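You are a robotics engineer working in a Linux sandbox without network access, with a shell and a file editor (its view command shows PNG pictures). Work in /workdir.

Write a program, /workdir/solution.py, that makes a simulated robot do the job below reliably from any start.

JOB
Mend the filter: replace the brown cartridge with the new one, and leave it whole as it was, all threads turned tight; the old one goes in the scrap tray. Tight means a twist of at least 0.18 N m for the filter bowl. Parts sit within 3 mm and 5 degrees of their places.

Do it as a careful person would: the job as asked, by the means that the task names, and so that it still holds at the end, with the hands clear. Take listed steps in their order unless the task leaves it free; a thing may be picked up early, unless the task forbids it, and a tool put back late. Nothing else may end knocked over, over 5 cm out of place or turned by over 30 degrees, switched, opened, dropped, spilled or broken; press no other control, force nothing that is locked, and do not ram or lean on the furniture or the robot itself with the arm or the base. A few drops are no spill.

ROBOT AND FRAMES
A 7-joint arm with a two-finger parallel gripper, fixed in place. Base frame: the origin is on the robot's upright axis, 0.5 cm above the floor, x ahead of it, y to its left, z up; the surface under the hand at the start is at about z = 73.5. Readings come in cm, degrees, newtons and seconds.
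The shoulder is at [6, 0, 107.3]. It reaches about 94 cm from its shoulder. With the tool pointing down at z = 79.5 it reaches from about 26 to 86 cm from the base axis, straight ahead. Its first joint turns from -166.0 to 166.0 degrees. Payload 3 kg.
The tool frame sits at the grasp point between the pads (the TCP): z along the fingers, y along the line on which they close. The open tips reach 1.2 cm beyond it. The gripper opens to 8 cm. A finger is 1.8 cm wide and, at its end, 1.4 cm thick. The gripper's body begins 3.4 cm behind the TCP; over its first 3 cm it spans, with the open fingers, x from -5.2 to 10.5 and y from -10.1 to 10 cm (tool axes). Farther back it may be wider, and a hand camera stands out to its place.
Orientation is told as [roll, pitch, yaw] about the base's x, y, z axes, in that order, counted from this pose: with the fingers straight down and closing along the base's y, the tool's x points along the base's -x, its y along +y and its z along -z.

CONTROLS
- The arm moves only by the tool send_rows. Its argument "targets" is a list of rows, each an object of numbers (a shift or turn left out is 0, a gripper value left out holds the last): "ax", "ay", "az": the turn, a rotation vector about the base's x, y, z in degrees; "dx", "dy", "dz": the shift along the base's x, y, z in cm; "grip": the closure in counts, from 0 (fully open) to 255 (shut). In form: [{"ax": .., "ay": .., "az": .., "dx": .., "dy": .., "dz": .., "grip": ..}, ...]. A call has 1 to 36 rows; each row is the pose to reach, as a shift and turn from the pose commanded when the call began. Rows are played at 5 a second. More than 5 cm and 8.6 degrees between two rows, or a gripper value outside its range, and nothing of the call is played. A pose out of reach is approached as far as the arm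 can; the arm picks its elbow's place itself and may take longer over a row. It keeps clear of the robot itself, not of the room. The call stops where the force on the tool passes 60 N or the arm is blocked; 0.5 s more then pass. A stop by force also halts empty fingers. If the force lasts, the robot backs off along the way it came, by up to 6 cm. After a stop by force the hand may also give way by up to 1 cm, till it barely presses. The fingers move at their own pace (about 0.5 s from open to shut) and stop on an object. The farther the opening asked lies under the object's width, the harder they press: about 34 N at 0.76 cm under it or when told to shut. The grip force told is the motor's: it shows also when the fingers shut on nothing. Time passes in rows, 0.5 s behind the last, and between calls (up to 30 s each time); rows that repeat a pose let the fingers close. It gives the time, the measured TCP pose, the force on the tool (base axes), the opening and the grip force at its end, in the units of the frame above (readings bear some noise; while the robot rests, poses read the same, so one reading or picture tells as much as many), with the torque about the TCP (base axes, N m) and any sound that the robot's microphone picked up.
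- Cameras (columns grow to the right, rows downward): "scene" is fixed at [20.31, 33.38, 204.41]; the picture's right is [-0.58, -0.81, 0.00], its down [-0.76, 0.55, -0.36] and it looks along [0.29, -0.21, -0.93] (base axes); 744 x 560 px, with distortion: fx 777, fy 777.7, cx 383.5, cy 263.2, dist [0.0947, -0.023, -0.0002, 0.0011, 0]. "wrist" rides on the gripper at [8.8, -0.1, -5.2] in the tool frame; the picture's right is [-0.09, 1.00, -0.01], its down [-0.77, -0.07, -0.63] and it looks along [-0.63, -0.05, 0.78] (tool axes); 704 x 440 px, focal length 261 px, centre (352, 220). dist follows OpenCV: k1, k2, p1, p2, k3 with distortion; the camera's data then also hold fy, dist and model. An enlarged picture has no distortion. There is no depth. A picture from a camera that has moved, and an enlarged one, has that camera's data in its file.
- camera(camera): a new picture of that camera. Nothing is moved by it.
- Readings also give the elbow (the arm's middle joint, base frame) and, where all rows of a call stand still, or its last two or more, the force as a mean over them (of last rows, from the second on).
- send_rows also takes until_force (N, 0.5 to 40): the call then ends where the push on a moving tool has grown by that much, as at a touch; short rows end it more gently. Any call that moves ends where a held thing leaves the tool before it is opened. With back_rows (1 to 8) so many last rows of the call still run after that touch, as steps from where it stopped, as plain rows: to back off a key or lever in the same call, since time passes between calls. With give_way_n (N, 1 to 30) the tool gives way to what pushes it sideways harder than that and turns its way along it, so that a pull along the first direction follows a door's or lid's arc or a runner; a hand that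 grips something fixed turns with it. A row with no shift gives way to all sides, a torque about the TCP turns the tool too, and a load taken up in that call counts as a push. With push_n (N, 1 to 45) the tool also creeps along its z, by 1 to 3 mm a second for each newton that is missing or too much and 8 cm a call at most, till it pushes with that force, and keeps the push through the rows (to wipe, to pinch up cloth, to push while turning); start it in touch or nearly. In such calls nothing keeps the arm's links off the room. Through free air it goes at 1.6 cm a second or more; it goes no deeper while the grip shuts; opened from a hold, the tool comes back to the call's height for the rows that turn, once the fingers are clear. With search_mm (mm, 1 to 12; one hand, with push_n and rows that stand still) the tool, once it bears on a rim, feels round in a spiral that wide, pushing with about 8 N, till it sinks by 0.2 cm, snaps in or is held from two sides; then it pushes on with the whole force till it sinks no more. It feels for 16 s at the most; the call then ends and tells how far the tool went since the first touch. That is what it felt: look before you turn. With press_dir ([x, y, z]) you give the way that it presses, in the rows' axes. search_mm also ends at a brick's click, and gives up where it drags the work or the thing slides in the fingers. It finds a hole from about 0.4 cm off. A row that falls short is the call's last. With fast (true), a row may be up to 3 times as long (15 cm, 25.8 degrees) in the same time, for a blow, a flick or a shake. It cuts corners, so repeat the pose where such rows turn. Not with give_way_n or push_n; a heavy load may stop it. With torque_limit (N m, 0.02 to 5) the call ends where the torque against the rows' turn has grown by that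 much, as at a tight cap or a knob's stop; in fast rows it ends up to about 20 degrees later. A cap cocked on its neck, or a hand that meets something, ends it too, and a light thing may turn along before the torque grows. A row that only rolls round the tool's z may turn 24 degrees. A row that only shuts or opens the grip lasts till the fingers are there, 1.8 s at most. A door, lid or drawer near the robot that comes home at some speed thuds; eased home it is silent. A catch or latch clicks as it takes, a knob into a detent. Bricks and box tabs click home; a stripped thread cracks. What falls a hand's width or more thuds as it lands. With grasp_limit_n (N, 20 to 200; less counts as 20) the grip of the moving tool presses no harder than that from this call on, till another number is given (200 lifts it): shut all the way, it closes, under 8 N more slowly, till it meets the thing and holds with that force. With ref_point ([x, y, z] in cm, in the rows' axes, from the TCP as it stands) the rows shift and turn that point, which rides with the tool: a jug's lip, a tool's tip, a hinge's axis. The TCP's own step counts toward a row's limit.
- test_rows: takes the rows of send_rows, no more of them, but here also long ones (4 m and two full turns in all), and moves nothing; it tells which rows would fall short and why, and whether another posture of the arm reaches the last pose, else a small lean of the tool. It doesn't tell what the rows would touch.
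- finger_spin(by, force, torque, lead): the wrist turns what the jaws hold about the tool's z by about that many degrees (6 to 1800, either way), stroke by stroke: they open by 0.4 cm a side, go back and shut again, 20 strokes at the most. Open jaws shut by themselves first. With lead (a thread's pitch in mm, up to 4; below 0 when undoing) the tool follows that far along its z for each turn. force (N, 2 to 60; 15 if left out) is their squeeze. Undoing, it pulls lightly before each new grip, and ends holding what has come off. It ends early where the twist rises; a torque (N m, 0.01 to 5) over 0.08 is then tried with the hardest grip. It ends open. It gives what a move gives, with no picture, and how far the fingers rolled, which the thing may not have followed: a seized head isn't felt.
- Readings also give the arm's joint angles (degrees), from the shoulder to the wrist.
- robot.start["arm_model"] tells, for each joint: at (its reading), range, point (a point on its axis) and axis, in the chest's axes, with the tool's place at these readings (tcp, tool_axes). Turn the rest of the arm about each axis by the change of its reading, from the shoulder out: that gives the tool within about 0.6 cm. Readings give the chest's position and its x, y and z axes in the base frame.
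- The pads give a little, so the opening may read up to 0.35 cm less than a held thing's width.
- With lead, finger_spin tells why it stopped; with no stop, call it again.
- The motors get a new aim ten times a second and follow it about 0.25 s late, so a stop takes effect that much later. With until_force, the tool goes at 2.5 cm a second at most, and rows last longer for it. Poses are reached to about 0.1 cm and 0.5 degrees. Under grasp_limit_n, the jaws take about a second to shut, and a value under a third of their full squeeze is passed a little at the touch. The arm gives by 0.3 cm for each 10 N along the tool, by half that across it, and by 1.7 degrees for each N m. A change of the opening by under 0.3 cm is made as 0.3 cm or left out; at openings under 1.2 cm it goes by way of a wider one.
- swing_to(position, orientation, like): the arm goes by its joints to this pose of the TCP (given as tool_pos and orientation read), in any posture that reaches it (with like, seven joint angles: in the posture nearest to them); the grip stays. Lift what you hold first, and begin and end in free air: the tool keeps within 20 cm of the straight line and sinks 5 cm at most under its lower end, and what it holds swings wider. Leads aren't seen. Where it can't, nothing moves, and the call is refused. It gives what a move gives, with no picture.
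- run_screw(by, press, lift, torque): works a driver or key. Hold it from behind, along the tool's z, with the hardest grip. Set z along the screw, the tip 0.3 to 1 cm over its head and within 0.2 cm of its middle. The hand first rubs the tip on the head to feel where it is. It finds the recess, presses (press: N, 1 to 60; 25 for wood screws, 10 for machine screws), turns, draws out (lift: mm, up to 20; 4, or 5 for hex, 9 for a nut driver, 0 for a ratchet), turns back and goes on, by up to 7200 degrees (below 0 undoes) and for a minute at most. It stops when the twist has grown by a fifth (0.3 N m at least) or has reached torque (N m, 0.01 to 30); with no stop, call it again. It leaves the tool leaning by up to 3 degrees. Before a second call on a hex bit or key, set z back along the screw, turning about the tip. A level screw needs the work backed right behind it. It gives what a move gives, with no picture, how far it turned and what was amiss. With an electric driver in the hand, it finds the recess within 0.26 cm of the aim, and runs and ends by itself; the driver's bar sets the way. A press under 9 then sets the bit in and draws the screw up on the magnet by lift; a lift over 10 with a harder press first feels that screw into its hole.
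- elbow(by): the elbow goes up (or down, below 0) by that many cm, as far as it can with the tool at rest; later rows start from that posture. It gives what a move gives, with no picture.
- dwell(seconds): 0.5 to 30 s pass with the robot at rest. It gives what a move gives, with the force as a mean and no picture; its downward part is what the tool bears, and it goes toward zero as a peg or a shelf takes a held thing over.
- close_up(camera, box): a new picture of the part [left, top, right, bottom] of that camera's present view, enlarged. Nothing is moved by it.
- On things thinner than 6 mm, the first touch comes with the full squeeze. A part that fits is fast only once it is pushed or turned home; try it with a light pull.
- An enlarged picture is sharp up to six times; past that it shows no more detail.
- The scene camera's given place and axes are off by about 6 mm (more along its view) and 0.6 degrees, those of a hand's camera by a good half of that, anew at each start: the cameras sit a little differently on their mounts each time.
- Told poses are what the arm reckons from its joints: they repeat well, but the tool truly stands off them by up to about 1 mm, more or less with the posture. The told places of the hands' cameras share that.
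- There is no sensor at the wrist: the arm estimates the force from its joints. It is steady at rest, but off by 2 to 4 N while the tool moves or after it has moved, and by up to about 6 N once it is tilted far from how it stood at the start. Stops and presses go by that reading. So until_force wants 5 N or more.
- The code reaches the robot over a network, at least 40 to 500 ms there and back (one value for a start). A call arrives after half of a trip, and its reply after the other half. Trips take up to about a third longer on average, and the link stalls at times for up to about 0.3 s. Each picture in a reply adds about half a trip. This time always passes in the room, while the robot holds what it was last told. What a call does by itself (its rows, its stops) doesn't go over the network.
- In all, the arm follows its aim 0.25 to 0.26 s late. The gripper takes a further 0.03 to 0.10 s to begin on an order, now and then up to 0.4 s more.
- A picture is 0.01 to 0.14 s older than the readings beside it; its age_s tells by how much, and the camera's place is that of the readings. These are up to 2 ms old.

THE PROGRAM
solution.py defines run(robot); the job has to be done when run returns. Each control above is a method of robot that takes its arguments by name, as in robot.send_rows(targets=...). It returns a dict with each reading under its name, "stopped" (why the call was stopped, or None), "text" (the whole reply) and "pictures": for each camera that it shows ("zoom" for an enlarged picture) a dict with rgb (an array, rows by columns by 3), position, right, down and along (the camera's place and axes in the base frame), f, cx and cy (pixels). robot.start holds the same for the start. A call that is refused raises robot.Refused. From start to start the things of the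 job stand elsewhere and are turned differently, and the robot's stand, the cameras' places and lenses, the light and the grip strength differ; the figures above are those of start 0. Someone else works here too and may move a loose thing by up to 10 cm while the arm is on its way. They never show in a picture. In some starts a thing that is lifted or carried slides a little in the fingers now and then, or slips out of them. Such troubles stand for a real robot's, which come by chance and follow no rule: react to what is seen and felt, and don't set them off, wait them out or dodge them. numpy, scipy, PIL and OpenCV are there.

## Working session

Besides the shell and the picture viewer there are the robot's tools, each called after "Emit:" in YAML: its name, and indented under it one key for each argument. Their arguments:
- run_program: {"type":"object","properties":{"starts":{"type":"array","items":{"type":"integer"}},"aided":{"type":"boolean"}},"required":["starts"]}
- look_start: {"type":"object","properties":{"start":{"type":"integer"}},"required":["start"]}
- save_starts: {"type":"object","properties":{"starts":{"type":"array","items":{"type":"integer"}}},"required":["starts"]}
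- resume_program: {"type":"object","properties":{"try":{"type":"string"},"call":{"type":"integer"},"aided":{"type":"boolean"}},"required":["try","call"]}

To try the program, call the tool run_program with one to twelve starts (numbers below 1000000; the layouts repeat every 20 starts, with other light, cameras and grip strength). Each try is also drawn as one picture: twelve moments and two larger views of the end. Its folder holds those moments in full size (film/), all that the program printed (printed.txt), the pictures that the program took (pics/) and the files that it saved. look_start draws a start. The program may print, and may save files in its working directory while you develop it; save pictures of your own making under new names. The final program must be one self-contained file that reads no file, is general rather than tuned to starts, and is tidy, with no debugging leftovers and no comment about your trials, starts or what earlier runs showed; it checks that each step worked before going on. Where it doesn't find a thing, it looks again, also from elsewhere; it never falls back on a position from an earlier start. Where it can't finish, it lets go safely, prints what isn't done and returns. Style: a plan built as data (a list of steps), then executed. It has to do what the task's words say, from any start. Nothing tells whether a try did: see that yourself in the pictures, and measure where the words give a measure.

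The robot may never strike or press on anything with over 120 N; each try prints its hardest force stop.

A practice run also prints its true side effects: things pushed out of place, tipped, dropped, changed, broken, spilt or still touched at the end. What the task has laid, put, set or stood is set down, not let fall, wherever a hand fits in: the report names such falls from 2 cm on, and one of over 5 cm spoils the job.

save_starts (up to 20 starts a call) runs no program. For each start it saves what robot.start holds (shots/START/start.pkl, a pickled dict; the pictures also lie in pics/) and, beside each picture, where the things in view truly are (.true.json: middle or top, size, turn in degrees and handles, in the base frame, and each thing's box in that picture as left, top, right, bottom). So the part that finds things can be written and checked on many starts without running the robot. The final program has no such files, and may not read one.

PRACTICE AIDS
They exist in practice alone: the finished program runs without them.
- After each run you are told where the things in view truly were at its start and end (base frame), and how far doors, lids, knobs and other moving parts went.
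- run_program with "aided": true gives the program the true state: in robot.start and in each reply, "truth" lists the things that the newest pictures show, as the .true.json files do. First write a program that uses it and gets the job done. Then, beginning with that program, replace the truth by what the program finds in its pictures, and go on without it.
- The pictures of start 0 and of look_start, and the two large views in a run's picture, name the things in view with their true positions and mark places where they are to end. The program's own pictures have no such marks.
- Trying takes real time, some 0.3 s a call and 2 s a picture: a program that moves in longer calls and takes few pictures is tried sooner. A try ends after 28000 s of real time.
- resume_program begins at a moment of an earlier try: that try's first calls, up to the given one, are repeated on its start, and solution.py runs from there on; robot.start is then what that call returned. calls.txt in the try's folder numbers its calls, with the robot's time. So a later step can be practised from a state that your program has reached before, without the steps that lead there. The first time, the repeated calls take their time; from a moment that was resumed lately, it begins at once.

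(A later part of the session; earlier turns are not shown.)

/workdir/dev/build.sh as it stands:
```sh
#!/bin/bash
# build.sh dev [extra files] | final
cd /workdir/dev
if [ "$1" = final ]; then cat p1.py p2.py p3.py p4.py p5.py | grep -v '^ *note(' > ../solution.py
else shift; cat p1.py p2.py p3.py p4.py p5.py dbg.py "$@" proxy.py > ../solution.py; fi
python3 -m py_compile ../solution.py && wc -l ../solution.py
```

Emit:
run_program:
  starts: [2,4,6,9,10,16,17,18]
  aided: true

```text
start 2: the program ran to its end; ended at 435 s after 262 calls; force stops 0; side effects: none; picture: runs/020_start2/film.png
truly, at the start (base frame, cm): new cartridge middle [67.5, 19.5, 78.2], turned -11.0 degrees; cartridge cover middle [60.3, 43.8, 85.8], turned -50.0 degrees; filter bowl middle [60.3, 43.8, 83.9], turned -50.0 degrees; brown cartridge middle [60.3, 43.8, 81.9], turned -50.0 degrees; scrap tray top [43.0, 61.1, 75.1], turned -59.0 degrees
truly, at the end (base frame, cm): new cartridge middle [60.4, 43.8, 81.9], turned 10.0 degrees; cartridge cover middle [60.4, 43.8, 85.8], turned -54.0 degrees; filter bowl middle [60.3, 43.8, 83.9], turned -144.0 degrees; brown cartridge middle [43.1, 61.4, 78.6], turned -29.0 degrees; scrap tray top [43.0, 61.1, 75.1], turned -59.0 degrees; scrap tray middle [43.0, 61.1, 76.5], turned -59.0 degrees; leaflet middle [77.5, 59.2, 87.0], turned -51.0 degrees
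SCENE ('filter bowl', 'park', 0.9, 35)
Trying to unscrew the bowl and stand it aside: the filter bowl slipped out of the fingers.
The filter is mended.

start 4: the program ran to its end; ended at 344 s after 228 calls; force stops 0; side effects: none; picture: runs/020_start4/film.png
truly, at the start (base frame, cm): new cartridge middle [74.0, 31.4, 77.7], turned 158.0 degrees; cartridge cover middle [62.8, 30.8, 86.0], turned -58.0 degrees; filter bowl middle [62.8, 30.8, 83.8], turned -58.0 degrees; brown cartridge middle [62.8, 30.8, 81.7], turned -58.0 degrees; scrap tray top [51.8, 51.1, 74.3], turned -56.0 degrees
truly, at the end (base frame, cm): new cartridge middle [62.8, 30.8, 81.7], turned 161.0 degrees; cartridge cover middle [62.9, 30.8, 86.0], turned -58.0 degrees; filter bowl middle [52.9, 29.6, 76.7], turned 16.0 degrees; brown cartridge middle [52.1, 51.6, 78.1], turned -23.0 degrees; scrap tray top [51.8, 51.1, 74.3], turned -56.0 degrees; scrap tray middle [51.8, 51.1, 75.7], turned -56.0 degrees; leaflet middle [91.5, 38.4, 87.4], turned -54.0 degrees
SCENE ('filter bowl', 'park', 0.9, 35)
Trying to unscrew the bowl and stand it aside: the filter bowl slipped out of the fingers.
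Trying to put the bowl back on: the filter bowl is not where it was.
Trying to put the bowl back on: the filter bowl is not where it was.
Trying to put the bowl back on: the filter bowl is not where it was.
Trying to put the bowl back on: the filter bowl is not where it was.
Trying to put the bowl back on: the filter bowl is not where it was.
Trying to put the bowl back on: the filter bowl is not where it was.
Not done: put the bowl back on; screw the bowl tight; move the hand clear.

start 6: the program ran to its end; ended at 508 s after 291 calls; force stops 0; side effects: none; picture: runs/020_start6/film.png
truly, at the start (base frame, cm): new cartridge middle [77.7, 6.2, 77.1], turned 1.0 degrees; cartridge cover middle [75.8, 27.3, 84.7], turned -54.0 degrees; filter bowl middle [75.8, 27.3, 82.8], turned -54.0 degrees; brown cartridge middle [75.8, 27.3, 80.8], turned -54.0 degrees; scrap tray top [60.6, 45.0, 74.1], turned -55.0 degrees
truly, at the end (base frame, cm): new cartridge middle [75.8, 27.3, 80.8], turned -13.0 degrees; cartridge cover middle [75.8, 27.3, 84.7], turned -129.0 degrees; filter bowl middle [75.8, 27.3, 82.8], turned -85.0 degrees; brown cartridge middle [60.7, 45.1, 77.5], turned -16.0 degrees; scrap tray top [60.7, 45.0, 74.1], turned -55.0 degrees; scrap tray middle [60.7, 45.0, 75.4], turned -55.0 degrees
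SCENE ('cartridge cover', 'park', 0.6, 50)
Trying to take the cover off and stand it aside: the cartridge cover slipped out of the fingers.
Trying to put the cover back on: the cartridge cover does not sit right.
Trying to put the cover back on: the cartridge cover is not where it was.
The filter is mended.

start 9: the program ran to its end; ended at 462 s after 274 calls; force stops 0; side effects: none; picture: runs/020_start9/film.png
truly, at the start (base frame, cm): new cartridge middle [59.8, 27.1, 77.5], turned 118.0 degrees; cartridge cover middle [53.2, 42.0, 85.6], turned -46.0 degrees; filter bowl middle [53.2, 42.0, 83.5], turned -46.0 degrees; brown cartridge middle [53.2, 42.0, 81.5], turned -46.0 degrees; scrap tray top [35.9, 57.3, 74.2], turned -41.0 degrees; scrap tray middle [35.9, 57.3, 75.6], turned -41.0 degrees
truly, at the end (base frame, cm): new cartridge middle [53.2, 42.0, 81.5], turned 118.0 degrees; cartridge cover middle [53.2, 41.9, 85.6], turned -45.0 degrees; filter bowl middle [53.2, 42.0, 83.5], turned 34.0 degrees; brown cartridge middle [36.0, 57.6, 77.9], turned 9.0 degrees; scrap tray top [35.9, 57.3, 74.2], turned -41.0 degrees; scrap tray middle [35.9, 57.3, 75.6], turned -41.0 degrees
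SCENE ('filter bowl', 'fit_load', 0.1, 35)
Trying to put the bowl back on: the filter bowl slipped out of the fingers.
The filter is mended.

start 10: the program ran to its end; ended at 459 s after 321 calls; force stops 0; side effects: fl cover on the floor; picture: runs/020_start10/film.png
truly, at the start (base frame, cm): new cartridge middle [47.3, -48.2, 78.0], turned 79.0 degrees; cartridge cover middle [55.4, -30.3, 85.6], turned -101.0 degrees; filter bowl middle [55.4, -30.3, 83.6], turned -101.0 degrees; brown cartridge middle [55.4, -30.3, 81.7], turned -101.0 degrees; scrap tray top [61.0, -4.5, 74.9], turned -106.0 degrees; scrap tray middle [61.0, -4.5, 76.4], turned -106.0 degrees
truly, at the end (base frame, cm): new cartridge middle [55.5, -30.4, 81.7], turned 97.0 degrees; filter bowl middle [40.7, -30.3, 79.9], turned 131.0 degrees; brown cartridge middle [61.5, -4.5, 78.4], turned -75.0 degrees; scrap tray top [61.0, -4.5, 74.9], turned -106.0 degrees; scrap tray middle [61.0, -4.5, 76.4], turned -106.0 degrees; leaflet middle [81.0, -37.2, 87.6], turned -99.0 degrees
SCENE ('cartridge cover', 'fit_load', 0.8, 30)
Trying to put the cover back on: the cartridge cover slipped out of the fingers.
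Trying to put the cover back on: the cartridge cover is nowhere to be seen.
Trying to put the cover back on: the cartridge cover is nowhere to be seen.
Trying to put the cover back on: the cartridge cover is nowhere to be seen.
Trying to put the cover back on: the cartridge cover is nowhere to be seen.
Trying to put the cover back on: the cartridge cover is nowhere to be seen.
Not done: put the cover back on; put the bowl back on; screw the bowl tight; move the hand clear.

start 16: the program ran to its end; ended at 496 s after 308 calls; force stops 0; side effects: none; picture: runs/020_start16/film.png
truly, at the start (base frame, cm): new cartridge middle [63.1, 32.5, 77.4], turned 30.0 degrees; cartridge cover middle [53.3, 49.9, 85.4], turned -31.0 degrees; filter bowl middle [53.3, 49.9, 83.4], turned -31.0 degrees; brown cartridge middle [53.3, 49.9, 81.3], turned -31.0 degrees; scrap tray top [32.3, 61.3, 74.1], turned -46.0 degrees; scrap tray middle [32.3, 61.3, 75.4], turned -46.0 degrees; leaflet middle [69.8, 58.9, 87.1], turned -32.0 degrees
truly, at the end (base frame, cm): new cartridge middle [53.3, 49.9, 81.3], turned 18.0 degrees; cartridge cover middle [53.2, 49.9, 85.4], turned -30.0 degrees; filter bowl middle [53.3, 49.9, 83.4], turned -16.0 degrees; brown cartridge middle [31.7, 62.1, 77.8], turned -94.0 degrees; scrap tray top [31.7, 61.9, 74.1], turned -45.0 degrees; scrap tray middle [31.7, 61.9, 75.4], turned -45.0 degrees; leaflet middle [69.8, 58.9, 87.1], turned -32.0 degrees
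SCENE ('brown cartridge', 'scrap_old', 0.5, 35)
Trying to put the brown cartridge in the scrap tray: the brown cartridge slipped out of the fingers.
Trying to put the brown cartridge in the scrap tray: the brown cartridge is not where it was.
The filter is mended.

start 17: the program ran to its end; ended at 505 s after 266 calls; force stops 0; side effects: none; picture: runs/020_start17/film.png
truly, at the start (base frame, cm): new cartridge middle [75.5, 36.0, 78.0], turned 114.0 degrees; cartridge cover middle [54.5, 44.8, 86.7], turned -39.0 degrees; filter bowl middle [54.5, 44.8, 84.5], turned -39.0 degrees; brown cartridge middle [54.5, 44.8, 82.3], turned -39.0 degrees; scrap tray top [34.0, 62.1, 74.4], turned -53.0 degrees; scrap tray middle [34.0, 62.1, 75.8], turned -53.0 degrees
truly, at the end (base frame, cm): new cartridge middle [54.5, 44.8, 82.3], turned 129.0 degrees; cartridge cover middle [54.6, 44.9, 86.7], turned -151.0 degrees; filter bowl middle [54.5, 44.8, 84.5], turned -39.0 degrees; brown cartridge middle [34.1, 62.5, 78.4], turned -15.0 degrees; scrap tray top [34.0, 62.1, 74.4], turned -53.0 degrees; scrap tray middle [34.0, 62.1, 75.8], turned -53.0 degrees
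SCENE ('cartridge cover', 'park', 0.6, 50)
Trying to take the cover off and stand it aside: the cartridge cover slipped out of the fingers.
The filter is mended.

start 18: the program ran to its end; ended at 349 s after 222 calls; force stops 0; side effects: none; picture: runs/020_start18/film.png
truly, at the start (base frame, cm): new cartridge middle [23.1, 76.7, 77.5], turned -173.0 degrees; cartridge cover middle [24.3, 65.8, 85.3], turned -11.0 degrees; filter bowl middle [24.3, 65.8, 83.3], turned -11.0 degrees; brown cartridge middle [24.3, 65.8, 81.3], turned -11.0 degrees; scrap tray top [1.0, 68.8, 74.4], turned -25.0 degrees; scrap tray middle [1.0, 68.8, 75.7], turned -25.0 degrees
truly, at the end (base frame, cm): new cartridge middle [24.2, 65.9, 81.3], turned 168.0 degrees; cartridge cover middle [24.2, 65.8, 85.3], turned -11.0 degrees; filter bowl middle [24.3, 65.8, 83.3], turned 10.0 degrees; brown cartridge middle [-3.9, 67.8, 76.2], turned 47.0 degrees; scrap tray top [0.3, 68.9, 74.4], turned -23.0 degrees; scrap tray middle [0.3, 68.9, 75.7], turned -23.0 degrees
SCENE ('brown cartridge', 'scrap_old', 0.5, 35)
Trying to put the brown cartridge in the scrap tray: the brown cartridge slipped out of the fingers.
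The filter is mended.
```

```bash
cd /workdir && cat build.sh && wc -l dev/p*.py && cat dev/p1.py
```

```text
cat: build.sh: No such file or directory
```

```bash
cd /workdir && cat dev/p2.py dev/p3.py
```

```text
# ---------------------------------------------------------------- the arm

class Trouble(Exception):
    """A step went wrong in a way that another attempt may put right."""


def block(xs, ys, zs):
    """Points that fill a box."""
    ticks = [np.linspace(a, b, 2 + int(abs(b - a) / 3.5)) for a, b in (xs, ys, zs)]
    return np.stack(np.meshgrid(*ticks), -1).reshape(-1, 3)


def finger_tips(opening):
    pad = block((-.9, .9), (opening / 2, opening / 2 + 1.5), (-1.2, 1.2))
    return np.r_[pad, pad * [1, -1, 1]]


def hand_hulls(opening):
    """Convex pieces of the hand that its own camera sees, in the tool frame."""
    tip, neck, root = (block((-x, x), (opening / 2 + a, opening / 2 + b), (z, z)) for x, a, b, z in
                       ((1., -.05, 1.5, 1.3), (1., -.05, 1.6, -1.2), (1.7, 1., 3.3, -3.6)))
    fingers = [np.r_[tip, neck], np.r_[neck, root]]
    return fingers + [f * [1, -1, 1] for f in fingers] + [block((-3, 3), (-10, 10), (-3.6, -4.6))]


HAND_BODY = np.r_[block((-3, 3), (-10.1, 10.1), (-3.4, -10)),
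                  block((3, 10.7), (-2.5, 2.5), (-3.4, -8)),
                  block((-5.2, -3), (-2, 2), (-3.4, -8)),
                  block((-4.5, 4.5), (-4.5, 4.5), (-13, -25))]
FINGER_TIP = 1.22           # how far the tips reach beyond the TCP
WRIST_BACK, WRIST_ASIDE = 20.7, 8.8
WRIST_REACH = 70.8
SPIN_RANGE = (-106, 196)    # turn of the hand about the upright, from pointing away from the shoulder
SQUEEZE, HARD_SQUEEZE = 30, 50


def attitude(yaw, lean=0.):
    """Tool axes for fingers down, leaning about the closing line; lean > 0 lowers the camera."""
    return turn(yaw * UP) @ turn([0, -lean, 0]) @ FINGERS_DOWN


class Arm:
    """Moves the robot to poses in the base frame and keeps track of what was commanded."""

    def __init__(self, robot):
        self.robot = robot
        self.reading = robot.start
        self.aim = self.pos, self.rot
        self.shoulder = (np.array(robot.start['chest position'])
                         + np.array(robot.start['arm_model']['point'][1]) @ robot.start['chest axes'])

    @property
    def pos(self):
        return np.array(self.reading['tool_pos'], float)

    @property
    def rot(self):
        return Rotation.from_euler('xyz', self.reading['orientation'], degrees=True).as_matrix() @ FINGERS_DOWN

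    @property
    def opening(self):
        return self.reading['gripper_width']

    @property
    def twist(self):
        return self.reading['torque'][2]

    def outward(self, pos):
        return bearing(pos - self.shoulder)

    def split(self, pos, rot):
        """The spin of a tool pose, counted as in SPIN_RANGE, and its lean as a rotation vector."""
        lean = unit(np.cross(-UP, rot[:, 2])) * angle_between(-UP, rot[:, 2])
        spin = bearing(turn(-lean) @ -rot[:, 0]) - self.outward(pos)
        return (spin + 135) % 360 - 135, lean

    def wrist(self, pos, rot):
        back = pos - WRIST_BACK * rot[:, 2]
        sideways = np.cross(UP, unit(level(back - self.shoulder)))
        return back + WRIST_ASIDE * unit(np.cross(sideways, rot[:, 2]))

    def overreach(self, pos, rot):
        return max(0., np.linalg.norm(self.wrist(pos, rot) - self.shoulder) - WRIST_REACH)

    def send(self, poses, **options):
        """Plays poses as rows; returns why they were stopped, or None."""
        names = 'dx', 'dy', 'dz', 'ax', 'ay', 'az'
        rows = [dict(zip(names, np.r_[pos - self.aim[0], turn_between(self.aim[1], rot)].tolist()))
                for pos, rot in poses]
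        try:
            self.reading = self.robot.send_rows(targets=rows, **options)
        except self.robot.Refused as refusal:
            raise Trouble(f'a move was refused: {refusal}') from refusal
        stopped = self.reading['stopped'] or ('out of reach' if 'out of reach' in self.reading['text'] else None)
        astray = np.linalg.norm(self.pos - poses[-1][0]) > .5 + .03 * np.linalg.norm(self.reading['ft_force'])
        self.aim = (self.pos, self.rot) if stopped or astray else poses[-1]
        note('astray') if astray and not stopped else None
        return stopped

    def follow(self, poses, **options):
        while poses:
            swept = np.cumsum([np.linalg.norm(turn_between(a[1], b[1]))
                               for a, b in zip([self.aim] + poses, poses[:36])])
            count = int((swept < 179).sum())
            stopped = self.send(poses[:count], **options)
            if stopped:
                return stopped
            poses = poses[count:]
        return None

    @staticmethod
    def between(start, end, step, angle_step=8.):
        shift, swing = end[0] - start[0], turn_between(start[1], end[1])
        count = int(np.ceil(max(np.linalg.norm(shift) / step, np.linalg.norm(swing) / angle_step, 1)))
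        return [(start[0] + shift * k / count, turn(swing * k / count) @ start[1]) for k in range(1, count + 1)]

    def move(self, pos=None, rot=None, step=2., angle_step=8., **options):
        end = self.aim[0] if pos is None else pos, self.aim[1] if rot is None else rot
        return self.follow(self.between(self.aim, end, step, angle_step), **options)

    def rise(self, by, step=2., **options):
        return self.move(self.aim[0] + by * UP, step=step, **options)

    def arc(self, pos, rot):
        """Poses from the present one to this one, round the base and within the wrist's range."""
        def polar(p, r):
            spin, lean = self.split(p, r)
            return np.r_[self.outward(p), gap(p, self.shoulder), p[2], spin, lean]

        a, b = polar(*self.aim), polar(pos, rot)
        d = b - a
        length = np.hypot(np.radians(d[0]) * max(a[1], b[1]), d[1])
        count = int(np.ceil(max(length / 2.5, (abs(d[0] + d[3]) + np.linalg.norm(d[4:])) / 7.5, 1)))
        return [(level(self.shoulder) + c[1] * heading(c[0]) + c[2] * UP, turn(c[4:]) @ attitude(c[0] + c[3]))
                for c in np.linspace(a, b, count + 1)]

    def grip(self, opening, rows=1):
        widths = np.linspace(self.opening, min(opening, 8.), rows + 1)[1:].clip(0, 8)
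        self.reading = self.robot.send_rows(targets=[{'grip': int(round(255 * (1 - w / 8)))} for w in widths],
                                            grasp_limit_n=SQUEEZE)
        if self.reading['stopped']:
            self.aim = self.pos, self.rot

    def wait(self, seconds):
        self.reading = self.robot.dwell(seconds=seconds)


class Eyes:
    """Takes pictures; corrects the place of the hand's camera once that has been measured."""

    def __init__(self, arm):
        self.arm = arm
        self.cast = None
        self.mount_error = np.zeros(6)

    def scene(self):
        return View(self.arm.robot.camera(camera='scene')['pictures']['scene'])

    def hand(self, picture=None):
        view = View(picture or self.arm.robot.camera(camera='wrist')['pictures']['wrist'], self.cast)
        view.told = view.eye, view.axes, self.arm.rot
        self.correct(view, self.mount_error)
        for hull in hand_hulls(self.arm.opening):
            corners = view.project(self.arm.pos + hull @ self.arm.rot.T).astype(np.int32)
            cv2.fillConvexPoly(view.free, cv2.convexHull(corners), 0)
        return view

    @staticmethod
    def correct(view, error):
        eye, axes, tool = view.told
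        view.eye, view.axes = eye + tool @ error[:3], turn(error[3:]) @ axes


# ---------------------------------------------------------------- the bench

SURE = {BOWL: .38, COVER: .45, OLD: .42, NEW: .52}   # scores from which a part counts as seen


def outside(*excesses):
    """Signed distance from a solid, given by how far a point lies beyond each of its bounds."""
    excess = np.stack(excesses)
    return np.linalg.norm(excess.clip(0), axis=0) + excess.max(0).clip(None, 0)


def tilt_of(pose):
    return angle_between(pose.axis, UP)


def upright(pose):
    return tilt_of(pose) < 35


class Bench:
    """What stands where, as far as it is known."""

    def __init__(self, centre):
        self.centre = centre    # where the filter's axis meets the table
        self.scale = 1.07
        self.tray = None
        self.leaflet = None
        self.poses = {}

    @property
    def table(self):
        return self.centre[2]

    def shape(self, part):
        return sized(SHAPES[part], self.scale)

    def length(self, part):
        return LENGTH[part] * self.scale

    def radius(self, part):
        return max(b.radius for b in self.shape(part))

    def seat(self, part):
        return Pose(self.centre + SEAT_HEIGHT[part] * self.scale * UP, UP)

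    def middle(self, part, pose):
        return pose.foot + pose.axis * self.length(part) / 2

    def on_filter(self, pose):
        return gap(pose.foot, self.centre) < 2.5

    def foot_height(self, part, axis):
        """How high the middle of the foot is when the part rests on a level surface."""
        return max(b.radius * gap(axis, 0) - z * axis[2] for b in self.shape(part) for z in (b.low, b.high))

    def surface(self, part, pose):
        """Points all over a part."""
        across = np.linalg.svd(pose.axis[None])[2][1:]
        ring = heading(np.arange(0, 360, 30))[:, :2] @ across
        return np.concatenate([pose.foot + z * pose.axis + b.radius * ring for b in self.shape(part)
                               for z in np.linspace(b.low, b.high, 2 + int((b.high - b.low) / 3))])

    def beyond_tray_rim(self, points):
        sides = self.tray[1:3] - self.tray[:2]
        excess = abs((points - self.tray.mean(0)) @ unit(sides).T) - np.linalg.norm(sides, axis=1) / 2
        return outside(excess[..., 0], excess[..., 1])

    def beyond_leaflet(self, points):
        if self.leaflet is None:
            return np.full(points.shape[:-1], np.inf)
        foot, normal, side, half_width = self.leaflet
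        return outside((points - foot) @ normal, abs((points - foot) @ side) - half_width,
                       points[..., 2] - self.table - LEAFLET_HEIGHT)

    def beyond_pipes(self, points):
        """The filter's pipes run out to both sides, roughly along the leaflet."""
        out = gap(points, self.centre)
        aside = out if self.leaflet is None else abs((points - self.centre) @ self.leaflet.side)
        ahead = np.sqrt(abs(out ** 2 - aside ** 2))
        return outside(out - 7 * self.scale, points[..., 2] - self.table - 3 * self.scale, ahead - .45 * aside - 1.3)

    def clearance(self, points, without=None):
        """The distance of each point from the nearest thing on the table."""
        height = points[..., 2] - self.table
        distances = [self.beyond_pipes(points), self.beyond_leaflet(points)]
        for part, pose in {**self.poses, HEAD: self.seat(HEAD)}.items():
            if part != without:
                along = (points - pose.foot) @ pose.axis
                out = np.linalg.norm(points - pose.foot - along[..., None] * pose.axis, axis=-1)
                distances.append(outside(out - self.radius(part), -along, along - self.length(part)))
        if self.tray is not None:
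            distances.append(outside(abs(self.beyond_tray_rim(points) + .5) - .5, height - TRAY_HEIGHT))
        return np.min(distances, 0)

    def see_near(self, part, pose, view, reach=1.5):
        """The part close to where it is expected, or None."""
        feet = grid(pose.foot, reach, .2)
        axes = [turn(swing * UP) @ pose.axis for swing in ((0,) if upright(pose) else (-24, -12, 0, 12, 24))]
        feet = np.concatenate([feet + (pose.axis - axis) * self.length(part) / 2 for axis in axes])
        score, found = search(self.shape(part), feet, np.repeat(axes, len(feet) // len(axes), 0), [view], .2,
                              rise=.15, tilt=0. if tilt_of(pose) < 1 else 4., tries=3)
        note('near', part, score, found)
        return found if score > SURE[part] else None

    def fit_on_filter(self, part, views):
        """The part is taken to sit straight and centred, unless another pose fits clearly better."""
        shape, heights = self.shape(part), self.seat(part).foot + np.arange(0, 2.5, .1)[:, None] * UP
        best = search(shape, heights, UP, views, .1, rise=.1)
        aside = search(shape, np.concatenate([grid(h, .7, .3) for h in heights[::3]]), UP, views, .3, rise=.3)
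        best = aside if aside[0] > best[0] + .08 else best
        cocked = settle(shape, best[1], views, (.5, .5, .5), 5.)
        return cocked if tilt_of(cocked[1]) > 4 and cocked[0] > best[0] + .05 else best

    def see_on_filter(self, part, view):
        """The part in or just above its seat, or None."""
        score, found = self.fit_on_filter(part, [view])
        note('on filter', part, score, found)
        return found if score > SURE[part] - .08 else None

    def see_anywhere(self, part, views, around, reach, tilts=None, not_at=()):
        """The part on the filter or in any way in which it may rest on the table, or None."""
        results = [self.fit_on_filter(part, views)]
        places = grid(level(around) + (self.table + .1) * UP, reach, .5)
        places = places[(self.clearance(places + 3.6 * UP, part) > 0) & (self.beyond_leaflet(places) > .3)]
        for place in not_at:
            places = places[gap(places, place) > 2]
        for tilt in tilts or RESTING_TILTS[part]:
            turns = np.arange(0, 1 if tilt % 180 == 0 else 180 if part in (OLD, NEW) else 360, 15)
            axes = np.sin(np.radians(tilt)) * heading(turns) + np.cos(np.radians(tilt)) * UP
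            shifts = [self.foot_height(part, axis) * UP - level(axis) * self.length(part) / 2 for axis in axes]
            score, found = search(self.shape(part), np.concatenate([places + shift for shift in shifts]),
                                  np.repeat(axes, len(places), 0), views, .5, rise=.2, tilt=4. * (tilt > 0), tries=6)
            results.append((score - .1 * (tilt > 0 and part != BOWL), found))
            if max(score for score, _ in results) > SURE[part] + .2:
                break
        score, found = max(results, key=first)
        note('anywhere', part, [r[0] for r in results], found)
        return self.above_table(part, found, views[0]) if score > SURE[part] else None

    def above_table(self, part, pose, view):
        """A pose that seems to dip into the table is drawn out of it along the line of sight."""
        depth = max(0., self.table + self.foot_height(part, pose.axis) - pose.foot[2])
        sight = view.eye - pose.foot
        return Pose(pose.foot + sight * depth / sight[2], pose.axis)
```

```bash
cd /workdir && cat dev/p4.py
```

```text
# ---------------------------------------------------------------- handling the parts

Held = namedtuple('Held', 'part pose width')    # the pose is in the tool frame

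# Where the TCP sits on a part's axis: a height in the shape's proportions plus cm; and the width there.
TOP_GRIP = {BOWL: (10.8, -.1, 3.1), COVER: (2.3, .15, 1.2), OLD: (7., -1.4, 3.55), NEW: (7., -1.4, 3.55)}
SIDE_GRIP = {**TOP_GRIP, BOWL: (8.2, 0., 5.2), COVER: (.5, 0., 4.15)}
RIGHTS_ITSELF = {COVER: 63}     # tilt under which it settles upright when it is let go
MOST_SKEW = {BOWL: 15, COVER: 90, OLD: 30, NEW: 30}     # angle by which closing fingers can swivel it
HOVER = 4.      # height over the grasp from which a part is looked at
MARGIN = 1.5    # room kept from everything while travelling
SPINS = range(-90, 181, 15)
IMPOSSIBLE = 100    # cost from which a tool pose can't be taken


def upright_lean(held):
    """The lean of the hand at which the held part stands upright."""
    return np.degrees(np.arctan2(-held.pose.axis[0], -held.pose.axis[2]))


class Handler:
    """Finds, picks up, carries and sets down the loose parts."""

    def __init__(self, robot):
        self.arm = Arm(robot)
        self.eyes = Eyes(self.arm)
        self.bench = None
        self.held = None
        self.last_seen = {}
        self.misses = {part: [] for part in TOP_GRIP}

    # Room and reach

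    def tool_points(self, opening, held=None):
        load = [self.bench.surface(held.part, held.pose)] if held else []
        return np.concatenate([HAND_BODY, finger_tips(opening)] + load)

    def room(self, pos, rot, points, without=None):
        """How far the tool's points and the wrist are from the things, and from the table."""
        cloud = np.r_[pos + points @ rot.T, [self.arm.wrist(pos, rot)]]
        girth = np.r_[np.zeros(len(points)), 7.]
        return ((self.bench.clearance(cloud, without) - girth).min(),
                (cloud[:, 2] - girth).min() - self.bench.table)

    def awkwardness(self, pos, rot, opening, part):
        """The cost of a tool pose: zero with the fingers straight down and plenty of room and reach."""
        spin, lean = self.arm.split(pos, rot)
        if not SPIN_RANGE[0] < spin < SPIN_RANGE[1] or self.arm.overreach(pos + (HOVER + 1) * UP, rot):
            return 10. * IMPOSSIBLE
        things, table = self.room(pos, rot, self.tool_points(opening), part)
        return (abs(spin) / 60 + np.linalg.norm(lean) / 10 + 3 * max(0, 3 - things)
                + IMPOSSIBLE * (things < -.5 or table < .25) + 30 * max(0, .5 - things))

    def viewpoint(self, place, height=30.):
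        """A tool pose from which the hand's camera looks down on a place."""
        yaw = self.arm.outward(place)
        radius = np.clip(gap(place, self.arm.shoulder) - 16, 34, 58)
        return level(self.arm.shoulder) + radius * heading(yaw) + (self.bench.table + height) * UP, attitude(yaw)

    # Moving

    def check(self, stopped=None):
        """Raises Trouble if the held part is gone or a move was stopped."""
        if self.held and (self.arm.opening < self.held.width - .5 or 'left the tool' in (stopped or '')):
            part = self.held.part
            self.arm.wait(2)
            if self.arm.opening < self.held.width - .5:
                self.last_seen[part], self.held = self.arm.pos, None
                raise Trouble(f'the {part} slipped out of the fingers')
        if stopped:
            raise Trouble(f'the arm was stopped: {stopped}')

    def go(self, pos=None, rot=None, **options):
        self.check(self.arm.move(pos, rot, **options))

    def travel(self, pos, rot):
        """Goes to a pose over whatever is in the way: low with a load, well up without one."""
        path = self.arm.arc(pos, rot)
        points = self.tool_points(self.arm.opening, self.held)
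        heights = []
        for k, (p, r) in enumerate(path):
            z = min(path[0][0][2], pos[2])
            near_end = min(k, len(path) - 1 - k) < 2
            while min(self.room(level(p) + z * UP, r, points)) < (.5 if near_end else MARGIN):
                z += .5
            while (not self.held and z < max(p[2], self.bench.table + 16)
                   and not self.arm.overreach(level(p) + (z + 4) * UP, r)):
                z += .5
            heights.append(z)
        heights = np.max([heights, heights[1:] + heights[-1:], heights[:1] + heights[:-1]], 0)
        heights = np.minimum(np.maximum.accumulate(heights), np.maximum.accumulate(heights[::-1])[::-1])
        stops = [self.arm.aim] + [(level(p) + z * UP, r) for (p, r), z in zip(path, heights)] + [(pos, rot)]
        self.check(self.arm.follow([pose for a, b in zip(stops, stops[1:]) for pose in Arm.between(a, b, 3.)]))

    # Looking for parts

    def forget(self, part):
        if part in self.bench.poses:
            self.last_seen[part] = self.bench.middle(part, self.bench.poses.pop(part))

    def doubt(self, part):
        self.forget(part)
        self.misses[part].append(self.last_seen[part])

    def locate(self, part):
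        """Where the part is; if that isn't known, it is looked for from one place after another."""
        bench = self.bench
        if part in bench.poses:
            return bench.poses[part]
        last = self.last_seen.get(part, bench.centre)
        ahead = heading(self.arm.outward(bench.centre))
        left = np.cross(UP, ahead)
        places = [last] + [bench.centre + a * ahead + b * left for a, b in
                           ((0, 0), (-5, -24), (-22, 0), (-5, 24), (10, -12), (10, 12))]
        misses = self.misses[part]
        false_places = [a for k, a in enumerate(misses) if any(gap(a, b) < 1.5 for b in misses[:k])]
        for place in places:
            views = []
            for side in (5, -5):
                self.travel(*self.viewpoint(place + side * left))
                views.append(self.eyes.hand())
            pose = bench.see_anywhere(part, views, place, 28, not_at=false_places)
            if pose:
                bench.poses[part] = pose
                return pose
        raise Trouble(f'the {part} is nowhere to be seen')

    def look_round(self):
        """Catches up with things that someone has moved."""
        bench, views = self.bench, [self.eyes.hand(), self.eyes.scene()]
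        for part, pose in list(bench.poses.items()):
            if bench.on_filter(pose) or not upright(pose):
                continue
            if not any(bench.see_near(part, pose, view, 2.) for view in views):
                for view in views:
                    score, found = search(bench.shape(part), grid(pose.foot, 12, .4), UP, [view], .4)
                    if score > SURE[part] + .2:
                        bench.poses[part] = found
                        break

    # Gripping

    def grip_point(self, part, pose):
        height, extra, width = (TOP_GRIP if upright(pose) else SIDE_GRIP)[part]
        pos = pose.foot + (height * self.bench.scale + extra) * pose.axis
        return pos if upright(pose) else pos + .5 * UP, width * self.bench.scale

    def grasp_cost(self, part, pose, rot):
        """The awkwardness of a grasp, and how wide the fingers may be opened for it."""
        pos, width = self.grip_point(part, pose)
        width += 3.3 * abs(pose.axis @ rot[:, 1])
        wide, narrow = min(width + 3.5, 8), min(width + 1.2, 8)
        return min((self.awkwardness(pos, rot, wide, part), wide),
                   (self.awkwardness(pos, rot, narrow, part) + 5, narrow))

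    def top_grasp(self, part, pose):
        """The cost and the tool axes of the handiest way to take a standing part from above."""
        pos = self.grip_point(part, pose)[0]
        slant = aligning(UP, pose.axis)
        options = [slant @ attitude(self.arm.outward(pos) + spin, lean)
                   for spin in range(-100, 191, 10) for lean in (0, 8, -8, 16, -16, 24, -32, 32)]
        return min(((self.grasp_cost(part, pose, rot)[0] + 5 * self.arm.overreach(pos + 9 * UP, rot), rot)
                    for rot in options), key=first)

    def grasp(self, part, pose, rot):
        """Closes the fingers on the part, after a look from just above it and another from its side."""
        bench = self.bench
        pos, width = self.grip_point(part, pose)
        self.arm.grip(self.grasp_cost(part, pose, rot)[1])
        self.travel(pos + HOVER * UP, rot)
        for tolerance in (3., .5):
            view = self.eyes.hand()
            seen = bench.see_on_filter(part, view) if bench.on_filter(pose) else None
            seen = seen or bench.see_near(part, pose, view, tolerance)
            if tolerance > 1 and seen:
                if not upright(pose):
                    rot = turn((bearing(seen.axis) - bearing(pose.axis)) * UP) @ rot
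                pose = bench.poses[part] = seen
                pos = self.grip_point(part, pose)[0]
                self.go(pos + HOVER * UP, rot)
                stopped = self.arm.move(pos, step=1., until_force=8)
                seen = not stopped or self.arm.pos[2] < pos[2] + .3
            elif seen:
                seen = gap(self.grip_point(part, seen)[0], pos) < .6
            if not seen:
                self.doubt(part)
                raise Trouble(f'the {part} is not where it was')
        self.arm.grip(0)
        self.hold(part, pose, width)

    def hold(self, part, pose, width):
        """Checks that the closed fingers have the part, and notes how it sits in them."""
        self.forget(part)
        if abs(self.arm.opening - width) > .45 + 3 * abs(pose.axis @ self.arm.rot[:, 1]):
            raise Trouble(f'the fingers missed the {part}')
        foot, axis = (pose.foot - self.arm.pos) @ self.arm.rot, pose.axis @ self.arm.rot
        self.held = Held(part, Pose(foot * [1, 0, 1], unit(axis * [1, 0, 1])), self.arm.opening)
        self.misses[part].clear()

    def look_at_load(self, trust_picture=False):
        """Sees whether the held part has slid or turned in the fingers."""
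        part, pose, width = self.held
        pos, rot, shape = self.arm.pos, self.arm.rot, self.bench.shape(part)
        view = self.eyes.hand()
        shifts = grid(np.array([0, .3, 0]), 1.3, .2)[:, [0, 2, 1]]
        swings = [turn([0, angle, 0]) for angle in range(-20, 21, 4)]
        feet = np.concatenate([swing @ pose.foot + shifts for swing in swings])
        axes = np.repeat([swing @ pose.axis for swing in swings], len(shifts), 0)
        score, seen = search(shape, pos + feet @ rot.T, axes @ rot.T, [view], .2, rise=.5, tilt=3., tries=2)
        as_was = settle(shape, Pose(pos + rot @ pose.foot, rot @ pose.axis), [view], (.3, .3, .3))
        if as_was[0] > score - .08:
            score, seen = as_was
        note('load', part, score, seen)
        if score > SURE[part] - .08:
            foot, axis = (seen.foot - pos) @ rot, seen.axis @ rot
            slid = (foot - pose.foot) @ pose.axis * pose.axis
            if not trust_picture and np.linalg.norm(foot - pose.foot - slid) < .35 and angle_between(axis, pose.axis) < 5:
                foot, axis = pose.foot + slid, pose.axis
            self.held = Held(part, Pose(foot, axis), width)
        return view

    def pick_up(self, part):
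        """Takes the part from above; one that has fallen over is first stood up."""
        for _ in range(6):
            pose = self.locate(part)
            if upright(pose):
                cost, rot = self.top_grasp(part, pose)
                if cost < IMPOSSIBLE:
                    return self.grasp(part, pose, rot)
            else:
                cost, pose, rot, lean, spins = self.righting(part, pose)
                note('righting', part, cost, pose, lean, spins)
                if cost < IMPOSSIBLE:
                    self.grasp(part, pose, rot)
                    self.go(self.arm.aim[0] + 2 * UP)
                    self.set_down(*self.parking(self.held, lean, spins))
                    continue
            self.make_room(part)
        raise Trouble(f'the {part} will not stand upright')

    def make_room(self, part):
        """Moves the nearest other part that stands on the table further away."""
        bench = self.bench
        near = [(gap(pose.foot, bench.poses[part].foot), other) for other, pose in bench.poses.items()
                if other not in (part, OLD) and upright(pose) and not bench.on_filter(pose)]
        for distance, other in sorted(near):
            cost, rot = self.top_grasp(other, bench.poses[other])
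            if distance < 14 and cost < IMPOSSIBLE:
                self.grasp(other, bench.poses[other], rot)
                self.go(self.arm.aim[0] + 2 * UP)
                self.park()
                return self.forget(part)
        self.doubt(part)
        raise Trouble(f'the hand has no room or reach to take the {part}')

    # Setting down

    def carrying(self, held, place, spin, lean=None):
        """The tool pose in which the held part would rest on a place: upright, unless a lean is given."""
        _, (foot, axis), _ = held
        rot = attitude(self.arm.outward(place) + spin, upright_lean(held) if lean is None else lean)
        if lean is None:
            rot = aligning(rot @ axis, UP) @ rot
        axis = rot @ axis
        rest = place + self.bench.foot_height(held.part, axis) * UP - level(axis) * self.bench.length(held.part) / 2
        return rest - rot @ foot, rot

    def handiest(self, held, places, costs=(0,), lean=None, spins=SPINS):
        """The cost and the tool pose of the best way to bring the held part to one of the places."""
        best = np.inf, None, None
        for place, cost in zip(places, costs):
            for spin in spins:
                if cost < best[0]:
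                    pos, rot = self.carrying(held, place, spin, lean)
                    total = cost + self.awkwardness(pos, rot, min(held.width + 3.5, 8), held.part)
                    best = min(best, (total, pos, rot), key=first)
        return best

    def parking(self, held, lean=None, spins=SPINS):
        """The cost and the tool pose for setting the held part on a free spot near the filter."""
        bench = self.bench
        ahead = heading(self.arm.outward(bench.centre)) if bench.leaflet is None else -unit(level(bench.leaflet.normal))
        spots = grid(bench.centre, 25, 2.5)
        forward = (spots - bench.centre) @ ahead
        spots = spots[(forward > -18) & (forward < 3) & (gap(spots, self.arm.shoulder) < 70)]
        room = np.minimum(bench.clearance(spots + 2 * UP, held.part), bench.beyond_tray_rim(spots))
        costs = .25 * (12 - room).clip(0) ** 2 + .15 * gap(spots, bench.centre) + IMPOSSIBLE * (room < 4)
        order = costs.argsort()[:40]
        return self.handiest(held, spots[order], costs[order], lean, spins)

    def load_pose(self):
        return Pose(self.arm.pos + self.arm.rot @ self.held.pose.foot, self.arm.rot @ self.held.pose.axis)

    def lower(self, depth, force=7):
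        """Lowers the load till it bears on something; tells whether it does."""
        stopped = self.arm.rise(-depth, step=.3 if depth < 5 else .45, until_force=force)
        self.check(stopped if stopped and 'left the tool' in stopped else None)
        return bool(stopped)

    def let_go(self):
        """Opens the fingers, draws back a little and returns where the part was left."""
        part, pose, width = self.held.part, self.load_pose(), self.held.width
        self.held = None
        self.last_seen[part] = pose.foot
        self.arm.grip(width + .8, rows=2)
        self.arm.rise(.3)
        self.arm.grip(width + 3.5, rows=3)
        self.go(self.arm.aim[0] + 1.4 * UP)
        return pose

    def set_down(self, cost, pos, rot):
        """Carries the held part to this tool pose, sets it down by touch and sees that it stays."""
        part, before = self.held.part, self.held.pose
        if cost >= IMPOSSIBLE:
            raise Trouble(f'the hand has no room or reach to set the {part} down')
        self.travel(pos + 2 * UP, rot)
        self.look_at_load()
        self.go(rot=aligning(rot @ self.held.pose.axis, rot @ before.axis) @ rot)
        if not (self.lower(3., force=6) or self.lower(2., force=6)):
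            raise Trouble(f'there is nothing under the {part}')
        if self.bench.surface(part, self.load_pose())[:, 2].min() > self.bench.table + 1.:
            raise Trouble(f'something is in the way of the {part}')
        pose = self.let_go()
        if tilt_of(pose) < 70:
            pose = Pose(level(pose.foot) + min(pose.foot[2], self.bench.table + .4) * UP, UP)
        for _ in range(2):
            seen = self.bench.see_near(part, pose, self.eyes.hand(), 3.)
            if seen and seen.foot[2] < pose.foot[2] + .8:
                self.bench.poses[part] = seen
                break
            self.arm.grip(8)
            self.arm.wait(2)
        self.go(self.arm.aim[0] + 3 * UP)

    def park(self):
        """Sets the held part on a free spot, tilted as it is if it isn't upright."""
        self.look_at_load()
        self.look_round()
        lean = None if upright(self.load_pose()) else -np.degrees(np.arcsin(self.arm.rot[2, 0]))
        self.set_down(*self.parking(self.held, lean))

    # Parts that have fallen over

    def side_grasps(self, part, pose, skew, leans):
        """Ways to take a fallen part across its width, each with the first of the leans that has room."""
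        ends = [pose]
        if part in (OLD, NEW):
            ends.append(Pose(pose.foot + pose.axis * self.bench.length(part), -pose.axis))
        for end in ends:
            for yaw, sign in ((180, 1), (0, -1)):
                for lean in leans:
                    rot = attitude(bearing(end.axis) + yaw + skew, sign * lean)
                    cost = self.grasp_cost(part, end, rot)[0]
                    if cost < (20 if lean > 0 else IMPOSSIBLE):
                        yield cost, end, rot, sign * lean
                        break

    def righting(self, part, pose):
        """The cost, pose and tool axes for taking a fallen part, and the lean and spins for setting it down.

        The hand leans towards the part's top, and then the other way.  If that doesn't right
        the part, it is laid crosswise on a free spot, where the hand has more room.
        """
        options = [(np.inf, pose, None, None, None)]
        for cost, end, rot, lean in self.side_grasps(part, pose, 0, range(54, -22, -3)):
            pos, width = self.grip_point(part, end)
            held = Held(part, Pose((end.foot - pos) @ rot, end.axis @ rot), width)
            ideal = upright_lean(held)
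            for final in ideal + np.sign(lean - ideal) * np.arange(0, RIGHTS_ITSELF.get(part, 1), 2):
                if self.room(*self.carrying(held, self.bench.centre, 0, final), self.tool_points(8))[1] > .3:
                    total = cost + abs(final - ideal) / 4 + self.parking(held, final)[0]
                    options.append((total, end, rot, final, SPINS))
                    break
        for skew in range(-MOST_SKEW[part], MOST_SKEW[part] + 1, 15):
            for leans in ((0,), (20,), (-20,), (40,), (-40,)):
                options += [(50 + cost / 4 + abs(skew) / 4, end, rot, lean, (-90, 90))
                            for cost, end, rot, lean in self.side_grasps(part, pose, skew, leans)]
        return min(options, key=first)
```

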